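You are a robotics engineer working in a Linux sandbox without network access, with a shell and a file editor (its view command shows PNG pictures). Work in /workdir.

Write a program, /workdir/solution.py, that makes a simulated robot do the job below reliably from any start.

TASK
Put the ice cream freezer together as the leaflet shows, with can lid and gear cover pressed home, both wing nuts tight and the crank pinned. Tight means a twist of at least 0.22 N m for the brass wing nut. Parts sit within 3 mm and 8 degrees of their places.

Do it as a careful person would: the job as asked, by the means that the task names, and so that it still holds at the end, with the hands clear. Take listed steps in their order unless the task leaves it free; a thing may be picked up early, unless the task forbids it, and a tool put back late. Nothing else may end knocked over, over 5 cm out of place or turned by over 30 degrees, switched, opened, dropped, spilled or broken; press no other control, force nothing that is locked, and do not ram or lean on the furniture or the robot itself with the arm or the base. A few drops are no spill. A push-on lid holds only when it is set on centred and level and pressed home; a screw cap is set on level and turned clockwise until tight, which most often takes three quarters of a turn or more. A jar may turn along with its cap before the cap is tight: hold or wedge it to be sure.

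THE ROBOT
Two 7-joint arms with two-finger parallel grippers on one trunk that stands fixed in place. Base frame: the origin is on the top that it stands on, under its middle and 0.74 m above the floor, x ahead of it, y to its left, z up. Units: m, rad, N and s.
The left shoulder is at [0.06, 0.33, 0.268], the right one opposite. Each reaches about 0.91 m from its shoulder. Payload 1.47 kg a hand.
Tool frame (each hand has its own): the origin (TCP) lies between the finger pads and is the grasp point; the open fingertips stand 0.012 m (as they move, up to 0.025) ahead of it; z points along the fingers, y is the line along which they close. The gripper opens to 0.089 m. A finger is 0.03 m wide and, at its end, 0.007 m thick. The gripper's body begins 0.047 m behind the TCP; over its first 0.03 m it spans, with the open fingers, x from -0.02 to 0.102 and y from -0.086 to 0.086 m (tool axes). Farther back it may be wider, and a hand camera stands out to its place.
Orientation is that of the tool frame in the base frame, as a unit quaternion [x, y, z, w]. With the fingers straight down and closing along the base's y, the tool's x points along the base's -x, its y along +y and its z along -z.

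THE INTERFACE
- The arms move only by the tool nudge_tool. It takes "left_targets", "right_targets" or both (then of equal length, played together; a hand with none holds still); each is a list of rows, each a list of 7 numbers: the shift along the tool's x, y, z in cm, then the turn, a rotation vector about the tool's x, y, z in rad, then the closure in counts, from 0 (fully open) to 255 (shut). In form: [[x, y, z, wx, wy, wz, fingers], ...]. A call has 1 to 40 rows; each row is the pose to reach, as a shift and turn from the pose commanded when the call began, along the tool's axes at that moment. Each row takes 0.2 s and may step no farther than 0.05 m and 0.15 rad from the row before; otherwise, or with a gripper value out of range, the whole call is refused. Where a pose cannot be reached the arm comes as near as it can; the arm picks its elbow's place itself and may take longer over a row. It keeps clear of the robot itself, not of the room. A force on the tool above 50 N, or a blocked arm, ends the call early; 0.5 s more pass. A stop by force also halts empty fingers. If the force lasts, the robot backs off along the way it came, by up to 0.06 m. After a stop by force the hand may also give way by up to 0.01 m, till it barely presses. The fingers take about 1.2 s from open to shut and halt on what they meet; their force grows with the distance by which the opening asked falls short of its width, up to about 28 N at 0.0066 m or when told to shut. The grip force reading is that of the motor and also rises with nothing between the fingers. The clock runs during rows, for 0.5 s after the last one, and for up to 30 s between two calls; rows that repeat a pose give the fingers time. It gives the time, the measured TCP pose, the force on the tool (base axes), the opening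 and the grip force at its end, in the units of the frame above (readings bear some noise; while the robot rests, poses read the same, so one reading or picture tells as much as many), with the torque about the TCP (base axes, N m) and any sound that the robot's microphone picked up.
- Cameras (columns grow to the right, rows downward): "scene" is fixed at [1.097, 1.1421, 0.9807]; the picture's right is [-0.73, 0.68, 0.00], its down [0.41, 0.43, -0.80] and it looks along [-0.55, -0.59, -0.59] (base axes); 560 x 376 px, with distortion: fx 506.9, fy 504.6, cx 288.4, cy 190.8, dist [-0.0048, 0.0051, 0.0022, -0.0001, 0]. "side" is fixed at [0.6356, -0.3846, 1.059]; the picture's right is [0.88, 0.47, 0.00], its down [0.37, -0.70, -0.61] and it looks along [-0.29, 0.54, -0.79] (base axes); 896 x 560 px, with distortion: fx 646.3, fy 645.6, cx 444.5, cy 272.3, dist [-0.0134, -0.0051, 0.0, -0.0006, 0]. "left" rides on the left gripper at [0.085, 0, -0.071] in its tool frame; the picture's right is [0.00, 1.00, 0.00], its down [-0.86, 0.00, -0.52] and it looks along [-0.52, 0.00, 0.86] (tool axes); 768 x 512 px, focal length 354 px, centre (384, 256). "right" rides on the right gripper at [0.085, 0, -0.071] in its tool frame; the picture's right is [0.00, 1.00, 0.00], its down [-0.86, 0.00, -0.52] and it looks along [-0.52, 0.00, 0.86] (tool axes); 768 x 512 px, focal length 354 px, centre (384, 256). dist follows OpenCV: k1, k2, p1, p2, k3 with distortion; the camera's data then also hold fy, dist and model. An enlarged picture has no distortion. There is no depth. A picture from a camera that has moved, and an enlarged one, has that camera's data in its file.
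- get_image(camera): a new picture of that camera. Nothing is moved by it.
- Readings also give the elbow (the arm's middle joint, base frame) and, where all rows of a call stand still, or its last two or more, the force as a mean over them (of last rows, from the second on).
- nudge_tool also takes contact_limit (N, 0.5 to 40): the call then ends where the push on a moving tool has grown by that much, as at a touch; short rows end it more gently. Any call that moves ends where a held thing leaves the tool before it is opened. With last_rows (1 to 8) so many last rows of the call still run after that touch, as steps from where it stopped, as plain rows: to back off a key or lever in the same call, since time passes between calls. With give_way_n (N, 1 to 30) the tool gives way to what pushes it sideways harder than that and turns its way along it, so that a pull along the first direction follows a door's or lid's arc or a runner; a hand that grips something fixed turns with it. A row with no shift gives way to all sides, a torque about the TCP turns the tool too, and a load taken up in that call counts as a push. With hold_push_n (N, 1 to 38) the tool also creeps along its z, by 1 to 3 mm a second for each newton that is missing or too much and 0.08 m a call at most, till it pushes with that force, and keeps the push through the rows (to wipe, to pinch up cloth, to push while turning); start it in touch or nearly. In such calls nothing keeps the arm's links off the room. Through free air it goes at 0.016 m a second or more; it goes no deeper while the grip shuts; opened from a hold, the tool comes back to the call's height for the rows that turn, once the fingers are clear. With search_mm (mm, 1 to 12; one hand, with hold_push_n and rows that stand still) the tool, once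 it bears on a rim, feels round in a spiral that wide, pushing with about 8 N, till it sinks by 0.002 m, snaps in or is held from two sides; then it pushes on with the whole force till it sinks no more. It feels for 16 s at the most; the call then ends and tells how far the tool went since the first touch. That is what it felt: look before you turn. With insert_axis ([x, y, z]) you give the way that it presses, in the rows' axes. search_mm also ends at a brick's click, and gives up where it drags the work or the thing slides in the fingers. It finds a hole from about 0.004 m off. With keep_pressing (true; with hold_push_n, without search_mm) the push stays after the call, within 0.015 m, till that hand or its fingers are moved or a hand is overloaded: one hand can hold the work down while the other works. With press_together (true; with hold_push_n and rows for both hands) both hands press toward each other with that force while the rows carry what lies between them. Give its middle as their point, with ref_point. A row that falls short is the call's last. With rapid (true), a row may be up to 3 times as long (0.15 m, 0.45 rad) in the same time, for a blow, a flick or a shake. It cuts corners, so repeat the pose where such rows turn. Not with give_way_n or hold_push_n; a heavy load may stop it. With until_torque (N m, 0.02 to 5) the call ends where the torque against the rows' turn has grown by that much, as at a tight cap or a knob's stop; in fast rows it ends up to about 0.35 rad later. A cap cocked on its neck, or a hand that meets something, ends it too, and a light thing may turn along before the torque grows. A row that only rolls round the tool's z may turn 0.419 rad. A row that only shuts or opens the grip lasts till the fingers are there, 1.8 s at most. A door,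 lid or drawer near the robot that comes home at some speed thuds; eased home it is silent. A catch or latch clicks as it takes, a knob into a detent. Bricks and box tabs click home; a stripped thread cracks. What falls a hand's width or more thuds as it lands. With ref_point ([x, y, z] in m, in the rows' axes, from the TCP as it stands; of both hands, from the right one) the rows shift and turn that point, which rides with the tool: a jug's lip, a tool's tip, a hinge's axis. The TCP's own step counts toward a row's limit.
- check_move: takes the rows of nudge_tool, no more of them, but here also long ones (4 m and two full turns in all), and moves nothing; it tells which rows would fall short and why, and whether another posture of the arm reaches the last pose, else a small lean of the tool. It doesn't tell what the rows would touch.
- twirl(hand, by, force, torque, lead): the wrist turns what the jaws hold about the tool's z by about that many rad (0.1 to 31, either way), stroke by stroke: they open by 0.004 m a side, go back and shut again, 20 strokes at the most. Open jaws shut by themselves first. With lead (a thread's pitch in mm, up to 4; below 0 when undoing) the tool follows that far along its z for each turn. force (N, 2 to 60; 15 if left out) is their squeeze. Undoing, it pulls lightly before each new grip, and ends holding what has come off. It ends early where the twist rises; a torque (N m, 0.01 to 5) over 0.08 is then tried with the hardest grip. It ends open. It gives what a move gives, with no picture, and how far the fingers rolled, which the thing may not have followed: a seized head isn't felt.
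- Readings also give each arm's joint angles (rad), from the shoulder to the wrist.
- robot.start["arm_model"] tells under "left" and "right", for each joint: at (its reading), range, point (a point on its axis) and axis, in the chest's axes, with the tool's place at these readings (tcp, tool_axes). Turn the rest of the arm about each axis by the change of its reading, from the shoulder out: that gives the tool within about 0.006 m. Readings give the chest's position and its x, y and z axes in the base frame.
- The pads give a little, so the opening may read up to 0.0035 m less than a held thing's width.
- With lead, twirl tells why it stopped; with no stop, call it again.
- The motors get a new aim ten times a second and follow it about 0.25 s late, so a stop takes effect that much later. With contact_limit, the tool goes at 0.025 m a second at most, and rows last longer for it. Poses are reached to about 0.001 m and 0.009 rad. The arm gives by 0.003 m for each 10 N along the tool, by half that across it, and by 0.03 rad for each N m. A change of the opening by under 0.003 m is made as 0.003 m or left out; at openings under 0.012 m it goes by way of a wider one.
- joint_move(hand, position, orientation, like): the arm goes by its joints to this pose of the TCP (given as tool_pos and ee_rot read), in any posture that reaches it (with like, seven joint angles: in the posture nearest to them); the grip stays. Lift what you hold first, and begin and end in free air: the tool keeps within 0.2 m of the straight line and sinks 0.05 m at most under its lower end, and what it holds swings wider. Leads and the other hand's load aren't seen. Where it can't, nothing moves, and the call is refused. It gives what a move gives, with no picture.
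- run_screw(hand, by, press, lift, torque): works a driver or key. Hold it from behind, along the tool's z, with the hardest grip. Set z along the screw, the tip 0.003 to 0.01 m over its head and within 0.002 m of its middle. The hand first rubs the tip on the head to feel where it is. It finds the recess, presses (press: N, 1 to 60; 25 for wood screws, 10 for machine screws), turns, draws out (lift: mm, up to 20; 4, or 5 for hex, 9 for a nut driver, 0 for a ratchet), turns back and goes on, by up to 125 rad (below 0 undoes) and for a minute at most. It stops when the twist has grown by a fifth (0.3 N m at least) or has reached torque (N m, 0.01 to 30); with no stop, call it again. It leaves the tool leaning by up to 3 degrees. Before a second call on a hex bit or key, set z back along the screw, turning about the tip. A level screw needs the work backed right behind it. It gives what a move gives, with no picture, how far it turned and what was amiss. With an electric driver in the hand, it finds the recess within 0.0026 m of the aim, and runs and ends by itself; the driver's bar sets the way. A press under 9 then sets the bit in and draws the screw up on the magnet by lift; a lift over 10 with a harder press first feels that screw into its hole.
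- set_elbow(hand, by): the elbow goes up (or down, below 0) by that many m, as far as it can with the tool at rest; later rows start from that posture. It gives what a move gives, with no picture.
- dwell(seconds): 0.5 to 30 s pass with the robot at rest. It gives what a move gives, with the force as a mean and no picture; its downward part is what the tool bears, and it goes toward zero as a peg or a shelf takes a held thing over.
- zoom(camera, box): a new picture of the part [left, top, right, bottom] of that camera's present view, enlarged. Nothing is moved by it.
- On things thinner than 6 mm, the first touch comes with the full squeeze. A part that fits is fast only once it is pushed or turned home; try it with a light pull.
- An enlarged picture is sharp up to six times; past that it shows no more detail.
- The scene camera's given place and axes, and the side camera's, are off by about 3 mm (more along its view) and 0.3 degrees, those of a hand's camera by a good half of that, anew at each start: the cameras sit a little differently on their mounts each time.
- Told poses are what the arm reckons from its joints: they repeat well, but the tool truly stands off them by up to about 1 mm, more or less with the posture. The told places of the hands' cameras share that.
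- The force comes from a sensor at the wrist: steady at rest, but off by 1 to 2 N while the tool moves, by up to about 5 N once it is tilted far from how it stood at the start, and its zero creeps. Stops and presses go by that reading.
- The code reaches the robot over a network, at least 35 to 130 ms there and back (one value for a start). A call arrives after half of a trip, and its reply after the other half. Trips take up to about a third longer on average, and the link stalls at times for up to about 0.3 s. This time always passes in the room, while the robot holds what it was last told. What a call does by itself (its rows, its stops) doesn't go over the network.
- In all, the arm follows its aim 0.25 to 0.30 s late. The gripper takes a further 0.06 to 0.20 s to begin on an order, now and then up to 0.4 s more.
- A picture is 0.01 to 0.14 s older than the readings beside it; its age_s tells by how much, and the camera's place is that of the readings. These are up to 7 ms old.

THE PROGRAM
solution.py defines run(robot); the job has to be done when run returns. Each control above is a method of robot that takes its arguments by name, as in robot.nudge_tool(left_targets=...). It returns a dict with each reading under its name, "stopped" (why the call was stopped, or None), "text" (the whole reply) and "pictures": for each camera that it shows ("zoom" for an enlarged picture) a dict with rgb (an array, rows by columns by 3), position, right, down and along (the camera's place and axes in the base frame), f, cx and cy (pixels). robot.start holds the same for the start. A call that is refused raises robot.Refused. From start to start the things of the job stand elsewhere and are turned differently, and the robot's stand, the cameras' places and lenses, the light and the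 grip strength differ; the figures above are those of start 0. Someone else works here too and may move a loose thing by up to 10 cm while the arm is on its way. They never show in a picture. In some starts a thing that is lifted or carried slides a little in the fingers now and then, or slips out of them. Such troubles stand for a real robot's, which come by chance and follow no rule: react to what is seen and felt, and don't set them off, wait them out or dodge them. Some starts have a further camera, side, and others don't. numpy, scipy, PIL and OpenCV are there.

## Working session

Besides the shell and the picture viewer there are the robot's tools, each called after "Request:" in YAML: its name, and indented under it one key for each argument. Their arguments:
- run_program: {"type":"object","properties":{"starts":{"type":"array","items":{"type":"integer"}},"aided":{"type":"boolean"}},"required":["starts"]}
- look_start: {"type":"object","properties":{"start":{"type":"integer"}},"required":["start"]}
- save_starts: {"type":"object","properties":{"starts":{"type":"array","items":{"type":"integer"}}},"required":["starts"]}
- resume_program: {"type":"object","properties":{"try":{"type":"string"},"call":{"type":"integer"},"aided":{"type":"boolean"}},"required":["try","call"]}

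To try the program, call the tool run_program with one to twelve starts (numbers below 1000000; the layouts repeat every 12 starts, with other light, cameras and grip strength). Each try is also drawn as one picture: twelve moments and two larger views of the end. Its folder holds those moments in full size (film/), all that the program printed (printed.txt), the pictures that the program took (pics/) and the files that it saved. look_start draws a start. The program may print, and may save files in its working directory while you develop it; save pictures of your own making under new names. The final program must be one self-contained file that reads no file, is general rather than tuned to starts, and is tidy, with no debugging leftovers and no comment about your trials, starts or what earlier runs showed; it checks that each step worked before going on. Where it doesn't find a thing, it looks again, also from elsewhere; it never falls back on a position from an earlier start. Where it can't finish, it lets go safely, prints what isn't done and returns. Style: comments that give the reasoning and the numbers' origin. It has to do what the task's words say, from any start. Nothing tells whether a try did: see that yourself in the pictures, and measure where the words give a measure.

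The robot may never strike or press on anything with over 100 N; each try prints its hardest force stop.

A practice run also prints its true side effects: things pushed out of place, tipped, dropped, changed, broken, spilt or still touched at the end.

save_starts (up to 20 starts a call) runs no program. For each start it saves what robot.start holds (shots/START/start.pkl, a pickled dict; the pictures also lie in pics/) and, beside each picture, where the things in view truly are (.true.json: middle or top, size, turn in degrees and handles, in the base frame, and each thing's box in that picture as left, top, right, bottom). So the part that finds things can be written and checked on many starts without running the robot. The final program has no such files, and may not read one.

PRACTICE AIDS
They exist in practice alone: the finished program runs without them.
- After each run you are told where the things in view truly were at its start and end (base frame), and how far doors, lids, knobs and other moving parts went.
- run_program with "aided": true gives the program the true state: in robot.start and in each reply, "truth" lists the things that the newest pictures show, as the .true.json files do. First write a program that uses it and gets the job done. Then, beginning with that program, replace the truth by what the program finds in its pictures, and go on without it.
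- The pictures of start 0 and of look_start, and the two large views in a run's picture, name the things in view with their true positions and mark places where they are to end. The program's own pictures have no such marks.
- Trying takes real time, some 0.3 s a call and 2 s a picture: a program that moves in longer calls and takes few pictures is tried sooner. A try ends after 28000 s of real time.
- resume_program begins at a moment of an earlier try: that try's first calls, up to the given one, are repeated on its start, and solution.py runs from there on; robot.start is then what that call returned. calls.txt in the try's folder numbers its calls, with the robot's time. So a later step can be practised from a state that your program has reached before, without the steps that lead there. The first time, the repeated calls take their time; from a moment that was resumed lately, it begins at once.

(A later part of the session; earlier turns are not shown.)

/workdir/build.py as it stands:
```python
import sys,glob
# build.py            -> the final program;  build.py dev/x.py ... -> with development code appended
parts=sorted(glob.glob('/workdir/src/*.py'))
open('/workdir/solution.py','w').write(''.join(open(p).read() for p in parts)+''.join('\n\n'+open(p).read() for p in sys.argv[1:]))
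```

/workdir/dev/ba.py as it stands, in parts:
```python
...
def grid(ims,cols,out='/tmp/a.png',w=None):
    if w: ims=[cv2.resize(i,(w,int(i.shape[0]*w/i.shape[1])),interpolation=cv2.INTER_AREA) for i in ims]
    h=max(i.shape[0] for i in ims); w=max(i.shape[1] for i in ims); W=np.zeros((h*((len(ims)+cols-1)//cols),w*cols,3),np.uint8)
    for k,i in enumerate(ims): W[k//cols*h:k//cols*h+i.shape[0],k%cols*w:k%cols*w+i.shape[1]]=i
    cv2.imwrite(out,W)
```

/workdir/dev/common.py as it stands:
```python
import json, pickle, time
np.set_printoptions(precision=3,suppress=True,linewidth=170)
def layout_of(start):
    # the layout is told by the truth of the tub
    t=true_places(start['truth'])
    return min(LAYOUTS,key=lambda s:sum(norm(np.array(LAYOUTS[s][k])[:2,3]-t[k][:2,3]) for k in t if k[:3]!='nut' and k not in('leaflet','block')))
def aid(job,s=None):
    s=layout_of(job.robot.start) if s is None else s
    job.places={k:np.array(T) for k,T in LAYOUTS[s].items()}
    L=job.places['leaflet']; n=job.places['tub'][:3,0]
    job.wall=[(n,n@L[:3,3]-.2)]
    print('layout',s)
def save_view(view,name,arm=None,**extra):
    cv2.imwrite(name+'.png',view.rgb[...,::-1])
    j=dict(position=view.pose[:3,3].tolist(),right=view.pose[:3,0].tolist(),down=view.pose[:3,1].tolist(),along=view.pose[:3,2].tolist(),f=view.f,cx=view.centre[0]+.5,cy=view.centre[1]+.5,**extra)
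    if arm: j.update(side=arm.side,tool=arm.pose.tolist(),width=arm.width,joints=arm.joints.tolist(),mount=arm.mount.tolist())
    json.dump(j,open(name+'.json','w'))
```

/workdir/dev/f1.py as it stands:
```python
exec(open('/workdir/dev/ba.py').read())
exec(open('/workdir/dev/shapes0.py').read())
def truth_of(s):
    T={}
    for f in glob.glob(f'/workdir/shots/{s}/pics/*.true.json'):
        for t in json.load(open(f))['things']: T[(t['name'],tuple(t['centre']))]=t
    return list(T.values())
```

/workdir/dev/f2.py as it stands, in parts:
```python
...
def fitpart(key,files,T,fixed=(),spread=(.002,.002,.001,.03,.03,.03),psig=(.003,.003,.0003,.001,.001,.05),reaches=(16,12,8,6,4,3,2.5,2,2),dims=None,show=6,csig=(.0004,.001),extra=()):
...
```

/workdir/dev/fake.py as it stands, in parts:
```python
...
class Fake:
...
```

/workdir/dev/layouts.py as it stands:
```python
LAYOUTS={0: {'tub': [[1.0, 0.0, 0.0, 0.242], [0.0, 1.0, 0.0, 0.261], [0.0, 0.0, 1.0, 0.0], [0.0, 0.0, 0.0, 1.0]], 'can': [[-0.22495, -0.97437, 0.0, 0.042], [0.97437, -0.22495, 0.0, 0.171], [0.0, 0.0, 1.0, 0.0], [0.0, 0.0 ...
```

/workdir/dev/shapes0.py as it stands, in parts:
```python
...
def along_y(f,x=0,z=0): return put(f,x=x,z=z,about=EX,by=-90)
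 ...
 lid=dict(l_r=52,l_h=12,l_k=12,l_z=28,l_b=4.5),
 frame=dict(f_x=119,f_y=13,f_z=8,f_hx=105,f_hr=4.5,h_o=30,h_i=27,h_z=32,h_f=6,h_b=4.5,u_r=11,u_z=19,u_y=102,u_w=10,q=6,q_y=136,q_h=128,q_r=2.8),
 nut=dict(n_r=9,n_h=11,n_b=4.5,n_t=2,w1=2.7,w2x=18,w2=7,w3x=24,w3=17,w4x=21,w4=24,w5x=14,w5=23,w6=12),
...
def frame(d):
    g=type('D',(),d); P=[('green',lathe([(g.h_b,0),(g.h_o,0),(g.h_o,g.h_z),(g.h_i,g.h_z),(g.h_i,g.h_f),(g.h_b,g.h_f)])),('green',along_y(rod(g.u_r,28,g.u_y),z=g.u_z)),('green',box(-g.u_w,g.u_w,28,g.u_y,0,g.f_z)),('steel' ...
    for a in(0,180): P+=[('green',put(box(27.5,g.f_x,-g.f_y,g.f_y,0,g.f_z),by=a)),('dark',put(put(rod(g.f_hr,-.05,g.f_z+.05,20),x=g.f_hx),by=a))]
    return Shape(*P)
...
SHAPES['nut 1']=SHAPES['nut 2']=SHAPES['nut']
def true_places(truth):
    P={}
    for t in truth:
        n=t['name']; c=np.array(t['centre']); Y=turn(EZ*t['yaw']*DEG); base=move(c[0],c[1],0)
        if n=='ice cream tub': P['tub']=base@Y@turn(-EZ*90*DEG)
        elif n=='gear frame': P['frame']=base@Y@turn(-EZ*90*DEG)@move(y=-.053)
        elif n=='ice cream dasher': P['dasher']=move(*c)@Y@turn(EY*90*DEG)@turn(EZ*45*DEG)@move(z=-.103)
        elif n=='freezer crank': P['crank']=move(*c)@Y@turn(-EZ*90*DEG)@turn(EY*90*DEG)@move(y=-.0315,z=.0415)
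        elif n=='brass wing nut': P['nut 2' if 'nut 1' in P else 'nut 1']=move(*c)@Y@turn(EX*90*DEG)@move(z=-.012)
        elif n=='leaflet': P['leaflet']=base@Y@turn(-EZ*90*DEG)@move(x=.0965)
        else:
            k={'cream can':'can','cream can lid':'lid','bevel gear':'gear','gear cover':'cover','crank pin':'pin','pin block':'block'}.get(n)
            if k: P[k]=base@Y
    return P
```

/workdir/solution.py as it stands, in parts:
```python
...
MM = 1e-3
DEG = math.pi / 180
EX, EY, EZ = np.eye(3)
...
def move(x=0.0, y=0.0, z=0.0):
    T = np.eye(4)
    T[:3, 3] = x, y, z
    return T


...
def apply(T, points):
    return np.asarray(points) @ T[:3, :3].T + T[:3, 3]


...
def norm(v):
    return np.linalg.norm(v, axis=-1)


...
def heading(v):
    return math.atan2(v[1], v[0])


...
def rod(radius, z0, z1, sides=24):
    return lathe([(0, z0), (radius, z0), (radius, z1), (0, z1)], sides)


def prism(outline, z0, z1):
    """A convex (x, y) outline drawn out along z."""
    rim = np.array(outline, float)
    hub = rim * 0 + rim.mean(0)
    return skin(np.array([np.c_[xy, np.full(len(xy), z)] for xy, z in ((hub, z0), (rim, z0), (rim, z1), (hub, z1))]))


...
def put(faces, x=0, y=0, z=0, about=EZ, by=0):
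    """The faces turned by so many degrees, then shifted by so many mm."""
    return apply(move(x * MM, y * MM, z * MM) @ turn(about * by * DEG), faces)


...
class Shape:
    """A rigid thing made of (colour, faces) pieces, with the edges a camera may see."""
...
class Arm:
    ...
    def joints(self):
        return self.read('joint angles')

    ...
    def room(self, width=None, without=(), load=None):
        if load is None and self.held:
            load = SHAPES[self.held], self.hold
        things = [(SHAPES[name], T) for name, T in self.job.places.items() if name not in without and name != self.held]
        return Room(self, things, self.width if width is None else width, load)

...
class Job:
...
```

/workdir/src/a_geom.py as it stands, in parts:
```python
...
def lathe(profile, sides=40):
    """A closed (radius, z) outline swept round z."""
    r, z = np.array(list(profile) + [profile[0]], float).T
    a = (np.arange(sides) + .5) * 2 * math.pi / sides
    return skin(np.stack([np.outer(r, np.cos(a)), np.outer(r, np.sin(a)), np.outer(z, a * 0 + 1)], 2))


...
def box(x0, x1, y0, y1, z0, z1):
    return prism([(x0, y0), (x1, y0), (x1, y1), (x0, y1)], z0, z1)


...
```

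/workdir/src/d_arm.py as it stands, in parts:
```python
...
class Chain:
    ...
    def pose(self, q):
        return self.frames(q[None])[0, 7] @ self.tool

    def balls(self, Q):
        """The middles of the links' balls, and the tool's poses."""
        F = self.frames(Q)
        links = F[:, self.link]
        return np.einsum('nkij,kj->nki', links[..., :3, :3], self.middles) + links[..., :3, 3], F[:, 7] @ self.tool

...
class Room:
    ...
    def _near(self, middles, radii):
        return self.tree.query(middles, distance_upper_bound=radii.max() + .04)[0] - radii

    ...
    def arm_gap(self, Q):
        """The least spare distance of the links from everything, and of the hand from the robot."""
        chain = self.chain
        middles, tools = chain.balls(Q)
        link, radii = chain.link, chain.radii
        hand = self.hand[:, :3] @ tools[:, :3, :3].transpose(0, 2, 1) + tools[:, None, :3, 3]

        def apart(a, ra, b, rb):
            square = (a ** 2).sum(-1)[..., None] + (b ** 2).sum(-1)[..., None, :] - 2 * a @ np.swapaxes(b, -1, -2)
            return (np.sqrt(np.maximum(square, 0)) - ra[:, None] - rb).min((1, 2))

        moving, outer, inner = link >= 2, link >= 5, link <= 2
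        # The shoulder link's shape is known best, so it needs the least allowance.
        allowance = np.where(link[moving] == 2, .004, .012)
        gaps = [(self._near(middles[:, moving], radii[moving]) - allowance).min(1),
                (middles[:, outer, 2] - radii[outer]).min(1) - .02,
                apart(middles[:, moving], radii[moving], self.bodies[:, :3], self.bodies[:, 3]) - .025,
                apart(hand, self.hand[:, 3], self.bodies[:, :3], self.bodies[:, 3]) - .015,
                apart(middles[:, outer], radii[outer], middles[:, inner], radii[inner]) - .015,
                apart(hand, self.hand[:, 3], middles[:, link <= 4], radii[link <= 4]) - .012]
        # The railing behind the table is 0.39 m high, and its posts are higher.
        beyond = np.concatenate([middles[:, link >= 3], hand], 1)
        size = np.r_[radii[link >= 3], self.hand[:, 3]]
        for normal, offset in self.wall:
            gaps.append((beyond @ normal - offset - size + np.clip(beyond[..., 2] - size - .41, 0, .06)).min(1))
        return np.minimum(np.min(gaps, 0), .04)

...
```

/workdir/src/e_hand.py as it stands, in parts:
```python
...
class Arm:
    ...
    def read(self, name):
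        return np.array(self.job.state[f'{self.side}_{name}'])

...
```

View /tmp/a.png

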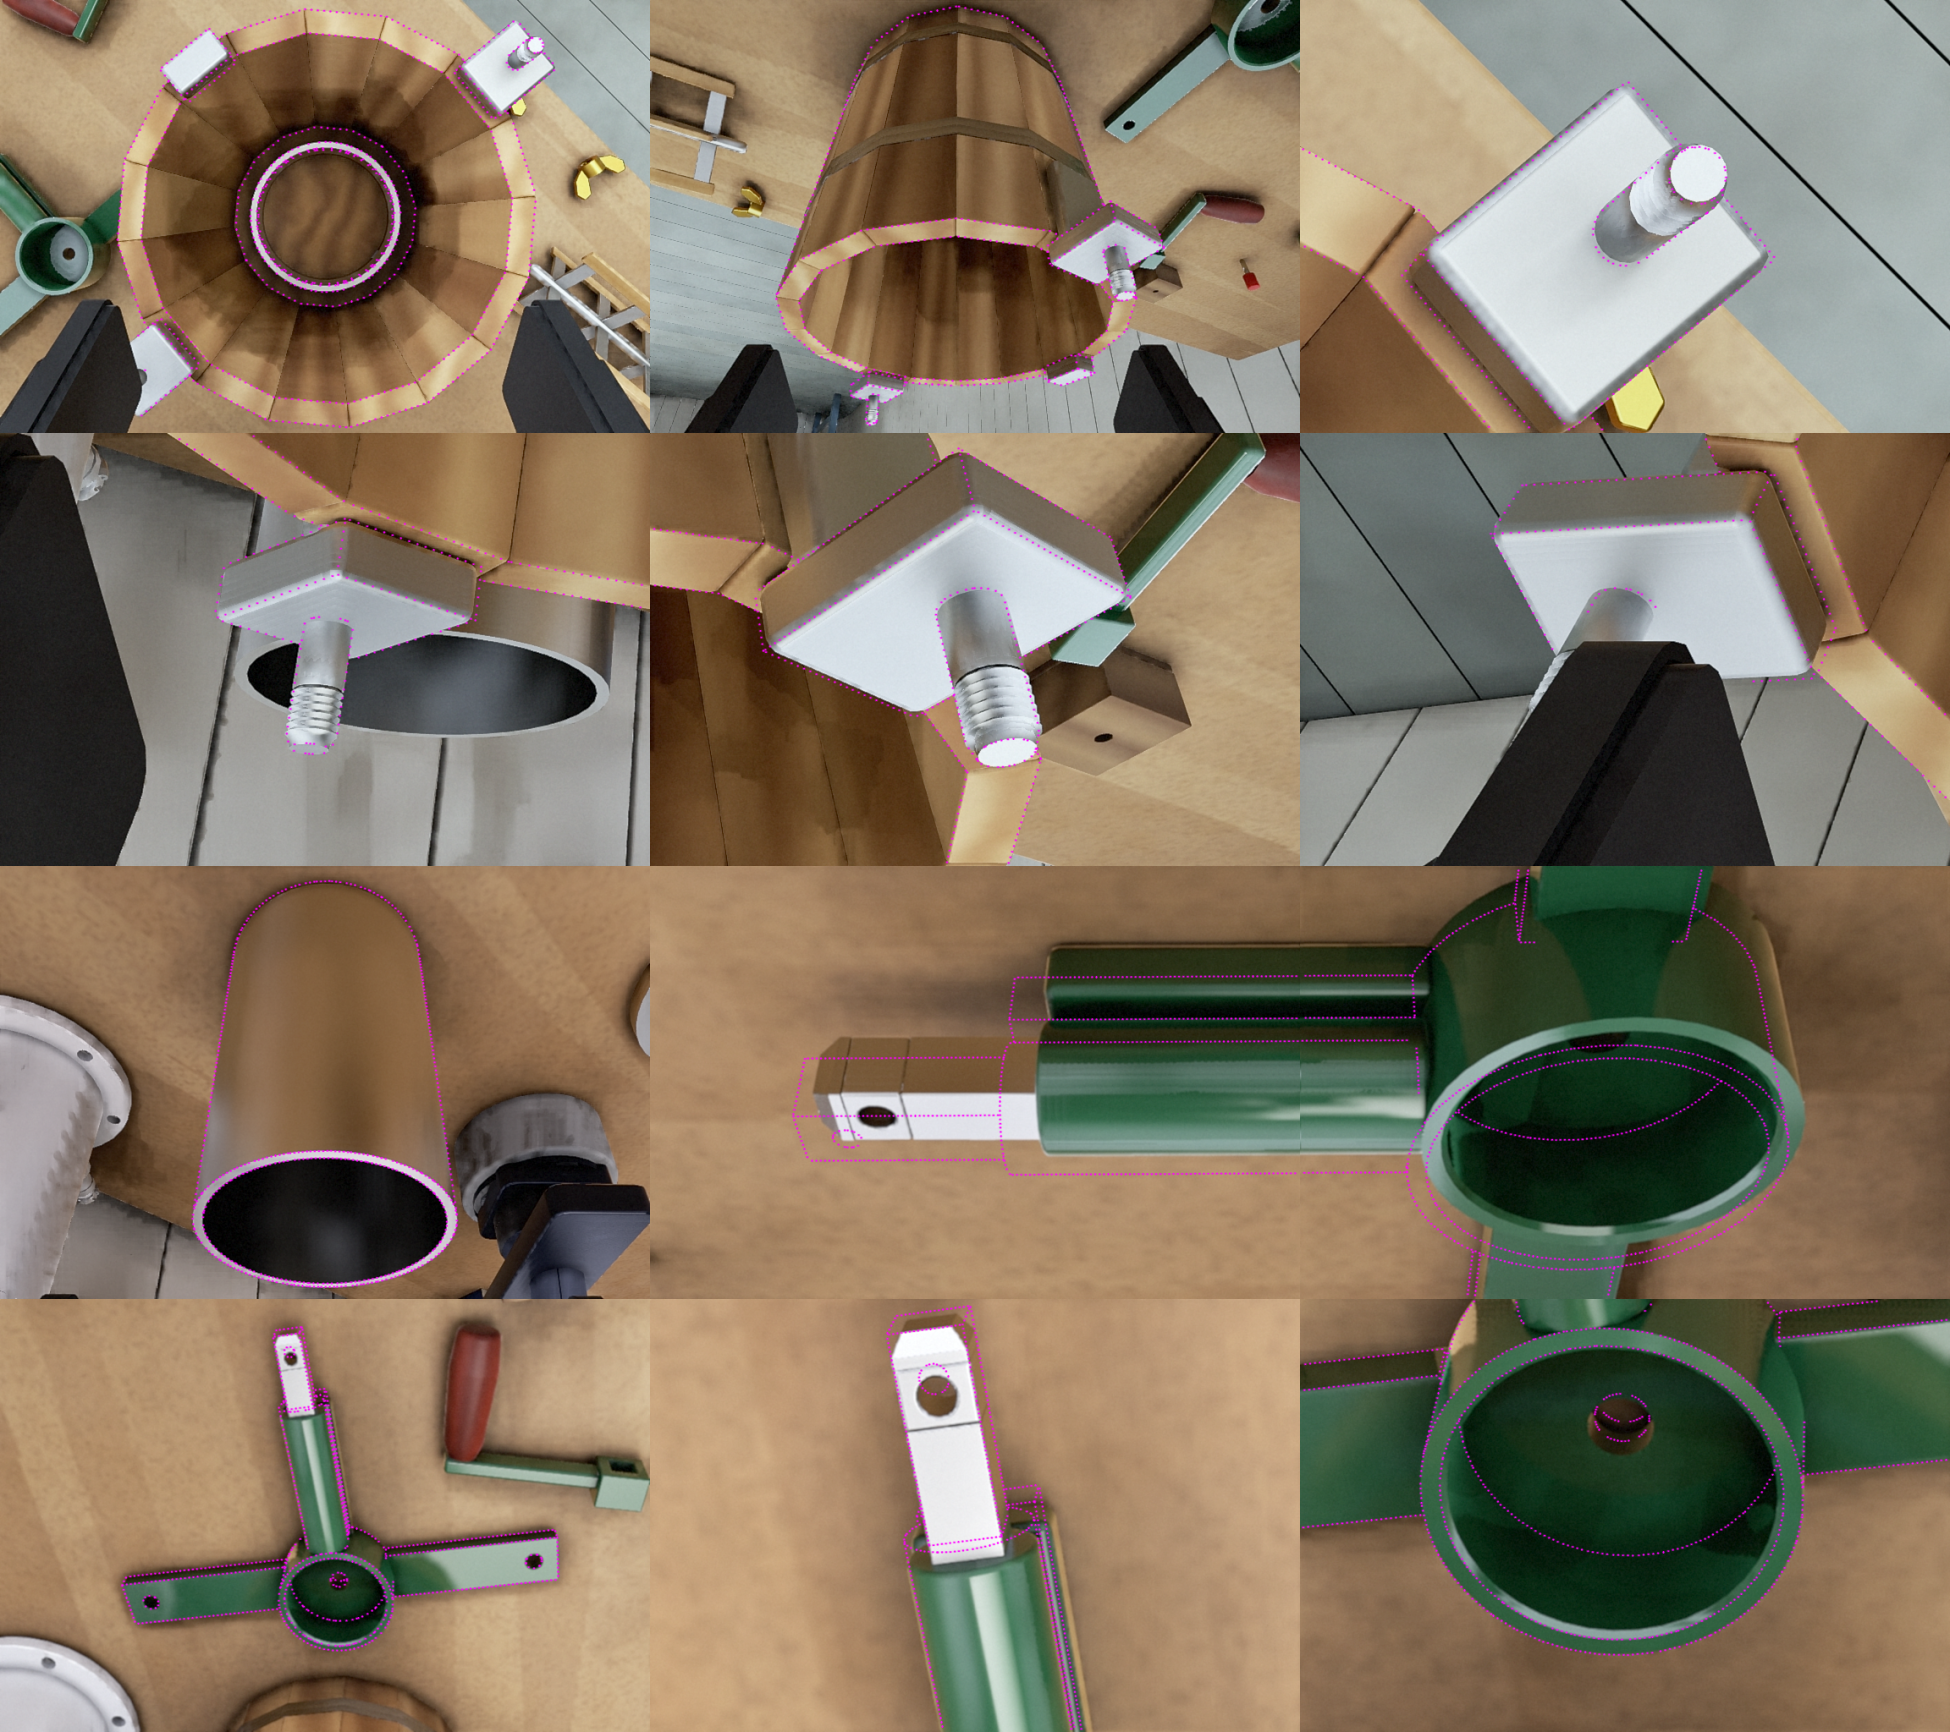

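```bash
cd /workdir; python3 - <<'EOF'
p='dev/shapes0.py'; s=open(p).read()
s=s.replace("f_x=119,f_y=13,f_z=8,f_hx=105,f_hr=4.5,h_o=30,h_i=27,h_z=32,h_f=6,h_b=4.5,u_r=11,u_z=19,u_y=102,u_w=10,q=6,q_y=136,q_h=128,q_r=2.8","f_x=119,f_y=13,f_z=9,f_hx=106,f_hr=4.7,h_o=30,h_i=27,h_z=32,h_f=4,h_b=5.2,u_r=11,u_z=20,u_y=100,u_w=10,q=6,q_c=132,q_e=4,q_y=136,q_h=126,q_r=3.2")
s=s.replace("('steel',box(-g.q,g.q,g.u_y,g.q_y,g.u_z-g.q,g.u_z+g.q))","('steel',along_y(lathe([(0,g.u_y),(g.q*2**.5,g.u_y),(g.q*2**.5,g.q_c),(g.q_e*2**.5,g.q_y),(0,g.q_y)],4),z=g.u_z))")
open(p,'w').write(s)
EOF
cat > /tmp/t.py <<'EOF'
exec(open('/workdir/dev/f2.py').read())
R='runs/008_start6/'
T=true_places([dict(name='gear frame',centre=[.396,.283,.016],yaw=41)])['frame']
fs=sorted(glob.glob(R+'frame_?.png'))+[R+'frame_1_3.png',R+'frame_2_0.png',R+'frame_5_3.png']
o=fitpart('frame',fs,T,spread=(.002,.002,.0003,.001,.001,.01),show=9,reaches=(8,6,4,3,2.5,2,2))[0]
grid(o,3,w=650)
EOF
python3 /tmp/t.py; ls runs/008_start6/frame_?_?.png
```

```text
frame fit 0.43568464730290457 [0.356 0.248 0.   ] [-0.001 -0.    -0.86 ]
f_x=119.15(0.23) f_y=12.88(0.05) f_z=9.60(0.06) f_hx=106.22(0.26) f_hr=4.59(0.12) h_o=30.19(0.07) h_i=27.02(0.08) h_z=32.02(0.09) h_f=4.13(0.80) h_b=4.84(0.40) u_r=10.88(0.04) u_z=20.30(0.10) u_y=100.02(0.16) u_w=9.68(0.10) q=5.95(0.07) q_c=132.51(0.78) q_e=4.06(0.27) q_y=136.27(0.24) q_h=126.66(0.23) q_r=3.15(0.14)
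inliers [0.92 0.84 0.87 0.73 0.85 0.92 0.24 0.99 0.8 ] rms 0.6
pose [355.788 247.581   0.449] [ 0.001 -0.     1.   ]
cams [[ 0.13  0.02  0.17 -0.05  0.22  0.21]
 [-0.12  0.   -0.06 -0.07 -0.22  0.47]
 [ 0.02  0.06  0.05  0.04  0.    0.1 ]
 [-0.16 -0.18 -0.12  0.39  0.04 -0.38]
 [-0.17 -0.    0.02 -0.05 -0.1  -0.18]
 [ 0.01 -0.02 -0.   -0.03  0.06 -0.03]]
runs/008_start6/frame_0_0.png
runs/008_start6/frame_0_2.png
runs/008_start6/frame_1_1.png
runs/008_start6/frame_1_3.png
runs/008_start6/frame_2_0.png
runs/008_start6/frame_2_2.png
runs/008_start6/frame_3_1.png
runs/008_start6/frame_4_0.png
runs/008_start6/frame_4_2.png
runs/008_start6/frame_5_1.png
runs/008_start6/frame_5_3.png
```

View /tmp/a.png

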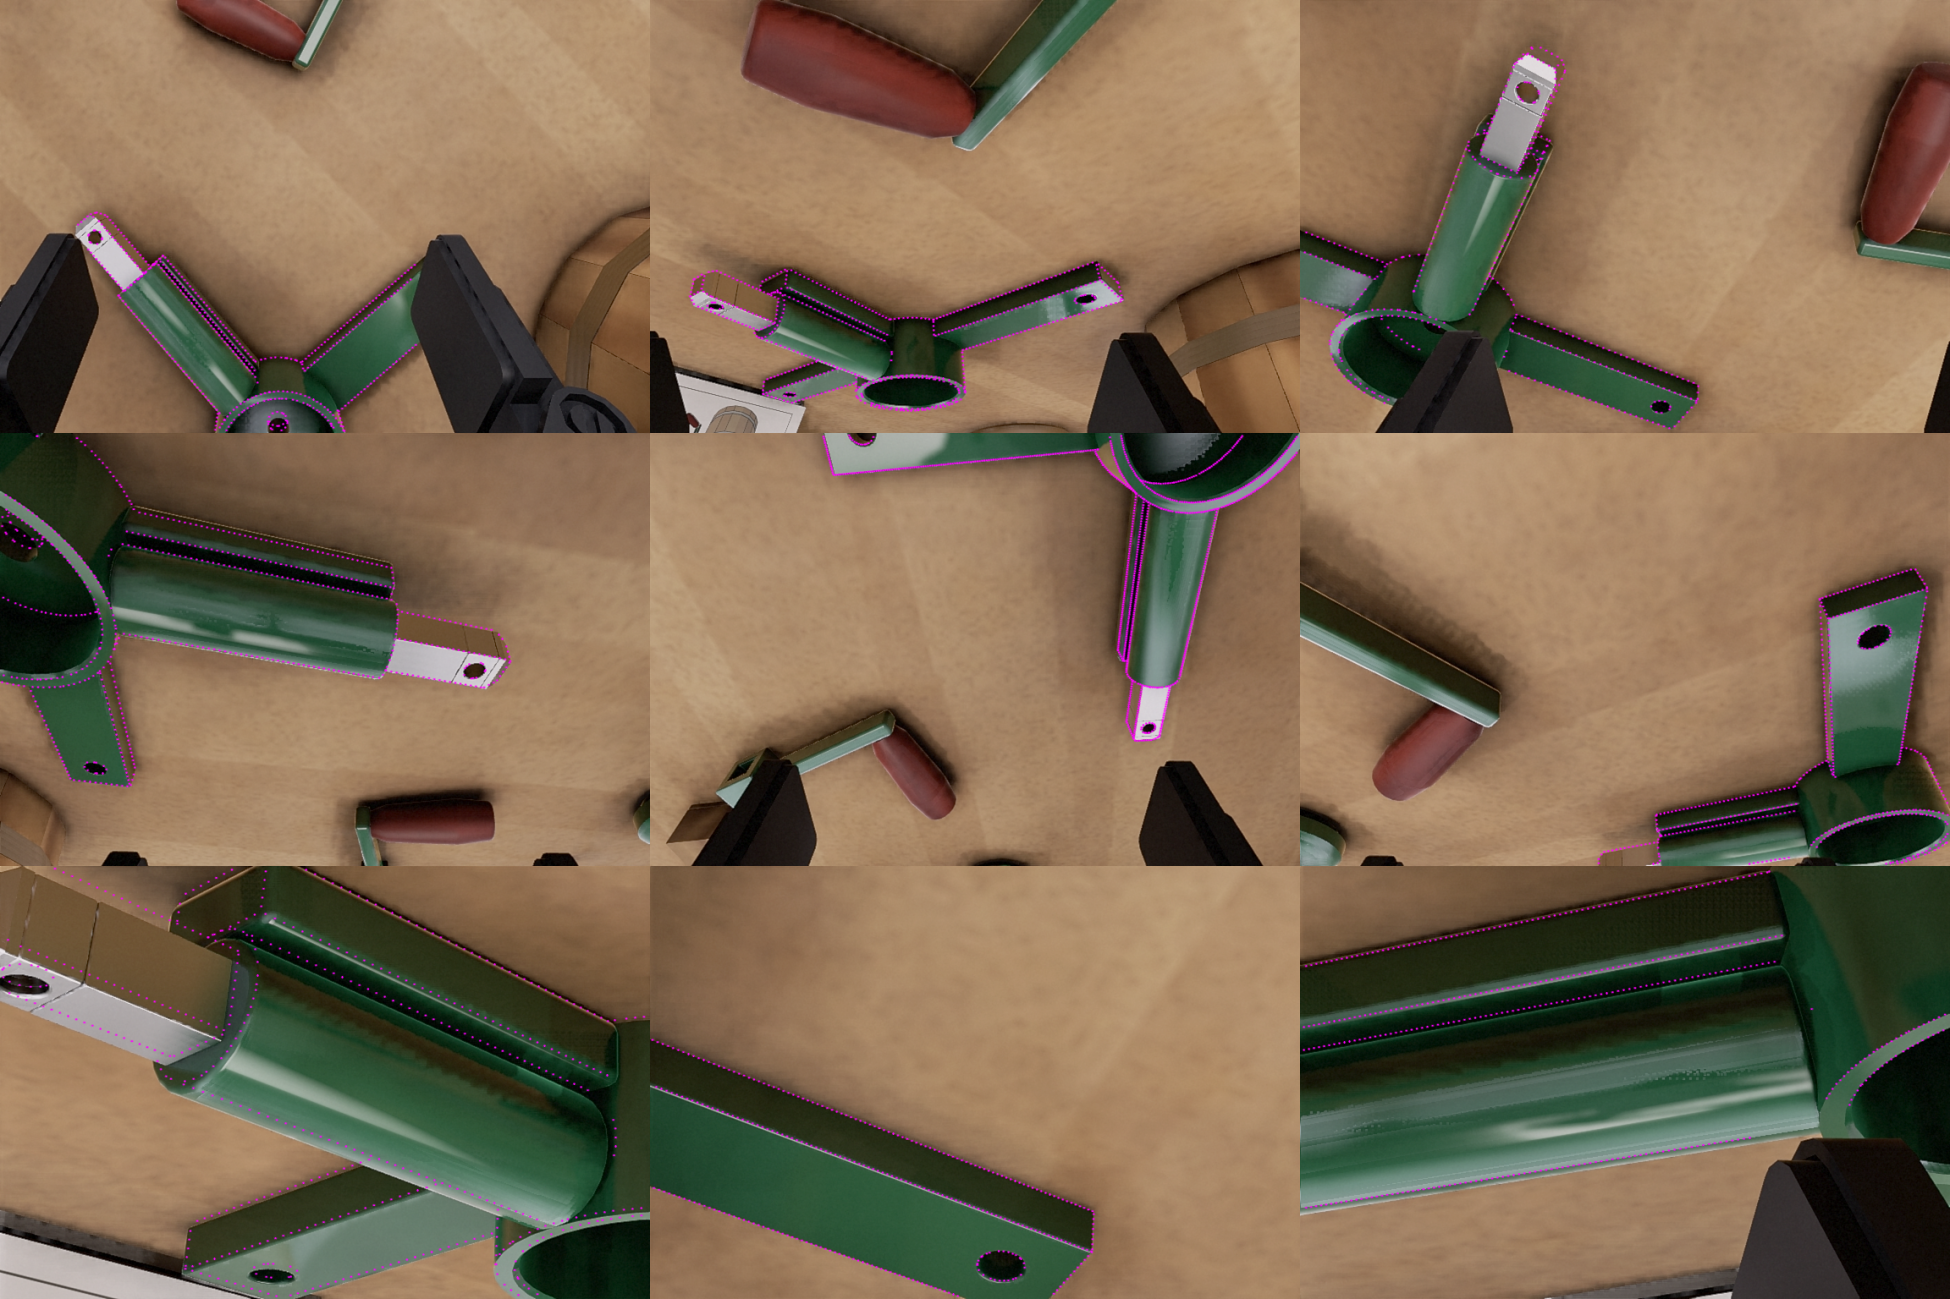

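```bash
cd /workdir; cat > src/b_shapes.py <<'EOF'


# ---------------------------------------------------------------------------
# The parts. All sizes are in mm and were measured in close-up pictures.
# ---------------------------------------------------------------------------

def ring(inner, outer, z0, z1, sides=40):
    return lathe([(inner, z0), (outer, z0), (outer, z1), (inner, z1)], sides)


def along_y(faces, z=0):
    return put(faces, z=z, about=EX, by=-90)


def around(count, *pieces):
    """The pieces repeated evenly round z."""
    return [(colour, put(faces, by=360 * k / count)) for k in range(count) for colour, faces in pieces]


ROOT2 = math.sqrt(2)                # a lathe with four sides makes a square from its half diagonal
WING = put(prism([(8, 2.3), (17.9, 7.2), (23.9, 17.1), (21, 24), (14.2, 23), (8, 10.5)], -1.9, 1.9), about=EX, by=90)

# Upright parts have their origin in the middle of their foot. Tub and frame have x along
# the studs and y toward the crank; the crank has its origin in the middle of its hub.
SHAPES = {
    'tub': Shape(('wood', lathe([(0, 0), (82.2, 0), (95, 190), (84.3, 190), (73.6, 13), (0, 13)], 16)),
                 ('steel', ring(54.8, 59.6, 13, 24)), ('steel', box(-13.8, 13.8, 80.2, 95.6, 190, 200)),
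                 *around(2, ('steel', box(86.1, 117.8, -13.7, 13.7, 191, 200)),
                         ('steel', put(lathe([(0, 200), (3.85, 200), (3.85, 217.3), (3.05, 219.4), (0, 219.4)], 20), 106))),
                 spacing=4 * MM),
    'can': Shape(('steel', lathe([(0, 0), (48.1, 0), (48.1, 155), (44.7, 155), (44.7, 3), (0, 3)], 48)), spacing=4 * MM),
    'dasher': Shape(('steel', lathe([(0, 0), (2.8, 0), (4.3, 2.4), (4.3, 203.6), (2.8, 206), (0, 206)], 16)),
                    *around(4, ('wood', box(33.4, 43, -1.7, 1.7, 15.3, 131.4)),
                            *(('steel', box(3, 34, -1.2, 1.2, z - 5.3, z + 5.3)) for z in (24.6, 72.8, 121.1)))),
    'lid': Shape(('steel', lathe([(5, 0), (52.2, 0), (52.2, 12), (14, 12), (14, 28), (5, 28)], 48))),
    'frame': Shape(('green', lathe([(5, 0), (30.1, 0), (30.1, 32), (27, 32), (27, 4), (5, 4)])),
                   ('green', along_y(rod(10.9, 28, 100), 20.3)), ('green', box(-9.7, 9.7, 28, 100, 0, 9.7)),
                   ('steel', along_y(lathe([(0, 100), (6 * ROOT2, 100), (6 * ROOT2, 132.4), (4 * ROOT2, 136.2), (0, 136.2)], 4), 20.3)),
                   ('dark', put(rod(3.15, 14.25, 26.35, 16), y=126.6)),
                   *around(2, ('green', box(27.5, 119, -12.9, 12.9, 0, 9.7)), ('dark', put(rod(4.6, -.05, 9.75, 20), 106)))),
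    'nut': Shape(('brass', ring(4.9, 9.05, 0, 11.1, 24)), *around(2, ('brass', WING)), spacing=2 * MM),
    'gear': Shape(('brass', lathe([(4.8, 0), (22.6, 0), (22.6, 6), (10, 6), (10, 26), (4.8, 26)], 32))),
    'cover': Shape(('green', lathe([(0, 0), (26, 0), (26, 6), (30.1, 6), (30.1, 13.8), (8.3, 17.6), (8.3, 33.2),
                                    (6.6, 35), (0, 35)]))),
    'crank': Shape(('green', along_y(ring(6.35 * ROOT2, 11.87 * ROOT2, -8.75, 8.75, 4))),
                   ('green', box(-6.7, 6.7, -.7, 5.8, -87.5, -11.4)),
                   ('red', along_y(lathe([(0, 5.8), (6.7, 5.8), (10, 16), (11.8, 52), (9.7, 68), (0, 68)], 24), -80))),
    'pin': Shape(('steel', rod(2.5, 0, 22.7, 16)), ('red', rod(6.1, 22.7, 39.7)), spacing=2 * MM),
    'block': Shape(('wood', box(-22, 22, -22, 22, 0, 28))),
    'leaflet': Shape(('steel', put(prism([(0, 0), (-140, 265), (-193, 0)], -210, 210), about=EX, by=90)), spacing=8 * MM),
}
SHAPES['nut 1'] = SHAPES['nut 2'] = SHAPES['nut']
EOF
python3 - <<'EOF'
s=open('/workdir/dev/shapes0.py').read()
t=s[s.index('def true_places'):].replace("move(y=-.0315,z=.0415)","move(y=-.0297,z=.040)")
c=open('/workdir/dev/common.py').read()
open('/workdir/dev/common.py','w').write(t+c)
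p='/workdir/src/d_arm.py'; s=open(p).read()
s=s.replace("""        beyond = np.concatenate([middles[:, link >= 3], hand], 1)
        size = np.r_[radii[link >= 3], self.hand[:, 3]]""","""        beyond = np.concatenate([middles[:, moving], hand], 1)
        size = np.r_[radii[moving], self.hand[:, 3]]""")
open(p,'w').write(s)
EOF
python3 build.py dev/layouts.py dev/common.py; cat > /tmp/t.py <<'EOF'
exec(open('/workdir/solution.py').read()); exec(open('/workdir/dev/fake.py').read())
import glob,os
for n in sorted(int(os.path.basename(k)) for k in glob.glob('/workdir/shots/*')):
    job=Job(Fake(n)); job.places={k:np.array(T) for k,T in LAYOUTS[n%12].items()}
    a=job.left; room=a.room(); Q=np.tile(a.joints,(73,1)); Q[:,0]=np.linspace(-180,180,73)*DEG
    m,_=a.chain.balls(Q); k=a.chain.link==2
    g=room._near(m[:,k],a.chain.radii[k]).min(1)
    bad=(-Q[g<.004,0]/DEG).round()
    st=apply(job.places['tub'],[-.106,0,0])[:2]-(.06,.33)
    print(n,n%12,'theta %.0f'%(-a.joints[0]/DEG),a.joints,a.pose[:3,3],'gap %.3f'%room.arm_gap(a.joints[None])[0],'stud %.3f %.0f'%(norm(st),heading(st)/DEG),'bad',(bad.min(),bad.max()) if len(bad) else '', 'R',job.right.pose[:3,3])
print(a.chain.low,a.chain.high)
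EOF
python3 /tmp/t.py | sed 's/np.float64//g'
```

```text
0 0 theta 18 [-0.321 -0.436 -0.096  1.955 -0.042  1.623  2.733] [0.364 0.479 0.403] gap 0.012 stud 0.103 -42 bad ((30.0), (60.0)) R [ 0.549 -0.33   0.357]
1 1 theta 46 [-0.805 -0.284 -0.604  1.754 -0.162  1.625  1.745] [0.068 0.731 0.409] gap 0.010 stud 0.086 -10 bad ((60.0), (95.0)) R [ 0.434 -0.33   0.357]
2 2 theta 60 [-1.04  -0.506  0.379  2.15   0.182  1.47   2.419] [0.354 0.505 0.342] gap 0.005 stud 0.133 -30 bad  R [0.318 0.039 0.422]
3 3 theta 89 [-1.555 -0.267  0.005  2.065  0.002  1.344  1.59 ] [0.069 0.73  0.316] gap 0.024 stud 0.126 -30 bad  R [ 0.434 -0.33   0.317]
4 4 theta 30 [-0.525 -0.506  0.101  2.059  0.049  1.588  2.705] [0.359 0.45  0.386] gap 0.002 stud 0.114 -43 bad ((35.0), (55.0)) R [ 0.327 -0.33   0.357]
5 5 theta 87 [-1.52  -0.265 -0.026  2.037 -0.007  1.37   1.599] [0.068 0.731 0.325] gap 0.021 stud 0.121 -32 bad ((50.0), (65.0)) R [ 0.434 -0.33   0.326]
6 6 theta 54 [-0.939 -0.745  0.75   2.035  0.485  1.686  2.862] [0.39 0.25 0.37] gap 0.040 stud 0.334 -39 bad ((110.0), (165.0)) R [ 0.327 -0.33   0.357]
7 7 theta 84 [-1.459 -0.264 -0.079  1.974 -0.021  1.429  1.613] [0.068 0.731 0.347] gap 0.029 stud 0.131 -37 bad  R [ 0.55  -0.33   0.347]
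8 8 theta 85 [-1.487 -0.215 -0.054  1.705 -0.01   1.648  1.602] [0.068 0.731 0.424] gap 0.030 stud 0.126 -44 bad ((-135.0), (-115.0)) R [ 0.327 -0.33   0.357]
9 9 theta 43 [-0.752 -0.363  0.204  2.082  0.073  1.417  2.569] [0.388 0.51  0.337] gap 0.040 stud 0.339 -15 bad  R [0.318 0.042 0.401]
10 10 theta 84 [-1.468 -0.258 -0.07   1.922 -0.017  1.477  1.607] [0.068 0.73  0.363] gap 0.029 stud 0.131 -37 bad  R [ 0.327 -0.33   0.357]
11 11 theta 87 [-1.513 -0.269 -0.033  2.07  -0.009  1.339  1.6  ] [0.068 0.73  0.315] gap 0.028 stud 0.122 -37 bad ((45.0), (60.0)) R [ 0.55  -0.331  0.314]
12 0 theta 22 [-0.382 -0.648  0.108  2.299  0.066  1.489  2.841] [0.342 0.395 0.335] gap 0.007 stud 0.103 -42 bad ((30.0), (60.0)) R [ 0.434 -0.33   0.357]
13 1 theta 52 [-0.904  0.164 -0.71   1.613  0.108  1.403  1.513] [0.072 0.846 0.323] gap 0.006 stud 0.086 -10 bad ((60.0), (100.0)) R [ 0.433 -0.33   0.357]
14 2 theta 86 [-1.503 -0.257 -0.04   1.913 -0.01   1.485  1.6  ] [0.068 0.73  0.366] gap 0.024 stud 0.133 -30 bad  R [0.391 0.028 0.386]
15 3 theta 44 [-0.771 -0.648  0.428  2.246  0.253  1.501  2.7  ] [0.366 0.381 0.335] gap 0.006 stud 0.126 -30 bad  R [ 0.55  -0.329  0.334]
16 4 theta 89 [-1.557 -0.265  0.005  1.983  0.     1.422  1.59 ] [0.068 0.731 0.344] gap 0.028 stud 0.114 -43 bad ((35.0), (60.0)) R [ 0.55  -0.33   0.343]
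17 5 theta 87 [-1.513 -0.267 -0.031  2.035 -0.009  1.374  1.599] [0.069 0.73  0.327] gap 0.020 stud 0.121 -32 bad ((50.0), (65.0)) R [ 0.434 -0.329  0.327]
18 6 theta -36 [ 0.637 -0.333 -0.443  2.051 -0.143  1.395 -2.902] [0.448 0.289 0.329] gap 0.040 stud 0.334 -39 bad ((115.0), (155.0)) R [ 0.55 -0.33  0.33]
19 7 theta 84 [-1.468 -0.257 -0.07   1.915 -0.017  1.484  1.607] [0.068 0.73  0.365] gap 0.029 stud 0.131 -37 bad  R [ 0.327 -0.33   0.356]
20 8 theta 86 [-1.496 -0.262 -0.045  1.957 -0.012  1.445  1.602] [0.069 0.731 0.352] gap 0.031 stud 0.126 -44 bad ((-135.0), (-115.0)) R [ 0.549 -0.33   0.357]
21 9 theta 56 [-0.981 -0.304  0.497  1.943  0.14   1.47   2.621] [0.43  0.481 0.356] gap 0.040 stud 0.339 -15 bad  R [0.389 0.05  0.325]
22 10 theta 87 [-1.518 -0.255 -0.026  1.908 -0.007  1.491  1.597] [0.069 0.73  0.367] gap 0.032 stud 0.131 -37 bad  R [ 0.327 -0.33   0.357]
23 11 theta 44 [-0.77  -0.51   0.241  2.129  0.117  1.51   2.576] [0.36  0.471 0.358] gap -0.001 stud 0.122 -37 bad ((45.0), (55.0)) R [ 0.433 -0.331  0.357]
24 0 theta 26 [-0.452 -0.169  0.056  1.752  0.009  1.557  2.745] [0.451 0.49  0.392] gap 0.004 stud 0.103 -42 bad ((30.0), (60.0)) R [ 0.327 -0.331  0.358]
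30 6 theta 53 [-0.92  -0.627  0.658  1.953  0.37   1.698  2.829] [0.396 0.3   0.399] gap 0.040 stud 0.334 -39 bad ((110.0), (165.0)) R [ 0.434 -0.33   0.357]
33 9 theta 49 [-0.857 -0.702  0.419  2.26   0.267  1.539  2.604] [0.348 0.399 0.34 ] gap 0.040 stud 0.339 -15 bad  R [0.318 0.034 0.378]
45 9 theta 52 [-0.899 -0.632  0.438  2.201  0.255  1.527  2.594] [0.364 0.414 0.346] gap 0.040 stud 0.339 -15 bad  R [0.389 0.04  0.355]
57 9 theta 58 [-1.019 -0.344  0.522  2.016  0.173  1.431  2.595] [0.423 0.478 0.339] gap 0.040 stud 0.339 -15 bad  R [ 0.462 -0.025  0.39 ]
102 6 theta -44 [ 0.771 -0.225 -0.506  1.834 -0.108  1.504 -2.859] [0.47  0.254 0.372] gap 0.040 stud 0.334 -39 bad ((115.0), (155.0)) R [ 0.55  -0.33   0.357]
1001 5 theta 87 [-1.524 -0.264 -0.024  1.981 -0.007  1.424  1.597] [0.067 0.73  0.345] gap 0.021 stud 0.121 -32 bad ((50.0), (65.0)) R [ 0.434 -0.329  0.344]
5000 8 theta 86 [-1.496 -0.257 -0.045  1.913 -0.012  1.485  1.602] [0.069 0.73  0.366] gap 0.031 stud 0.126 -44 bad ((-135.0), (-115.0)) R [ 0.327 -0.331  0.357]
[-3.054 -2.025 -3.054 -0.052 -3.054 -1.658 -3.054] [3.054 2.059 3.054 3.159 3.054 3.107 3.054]
```

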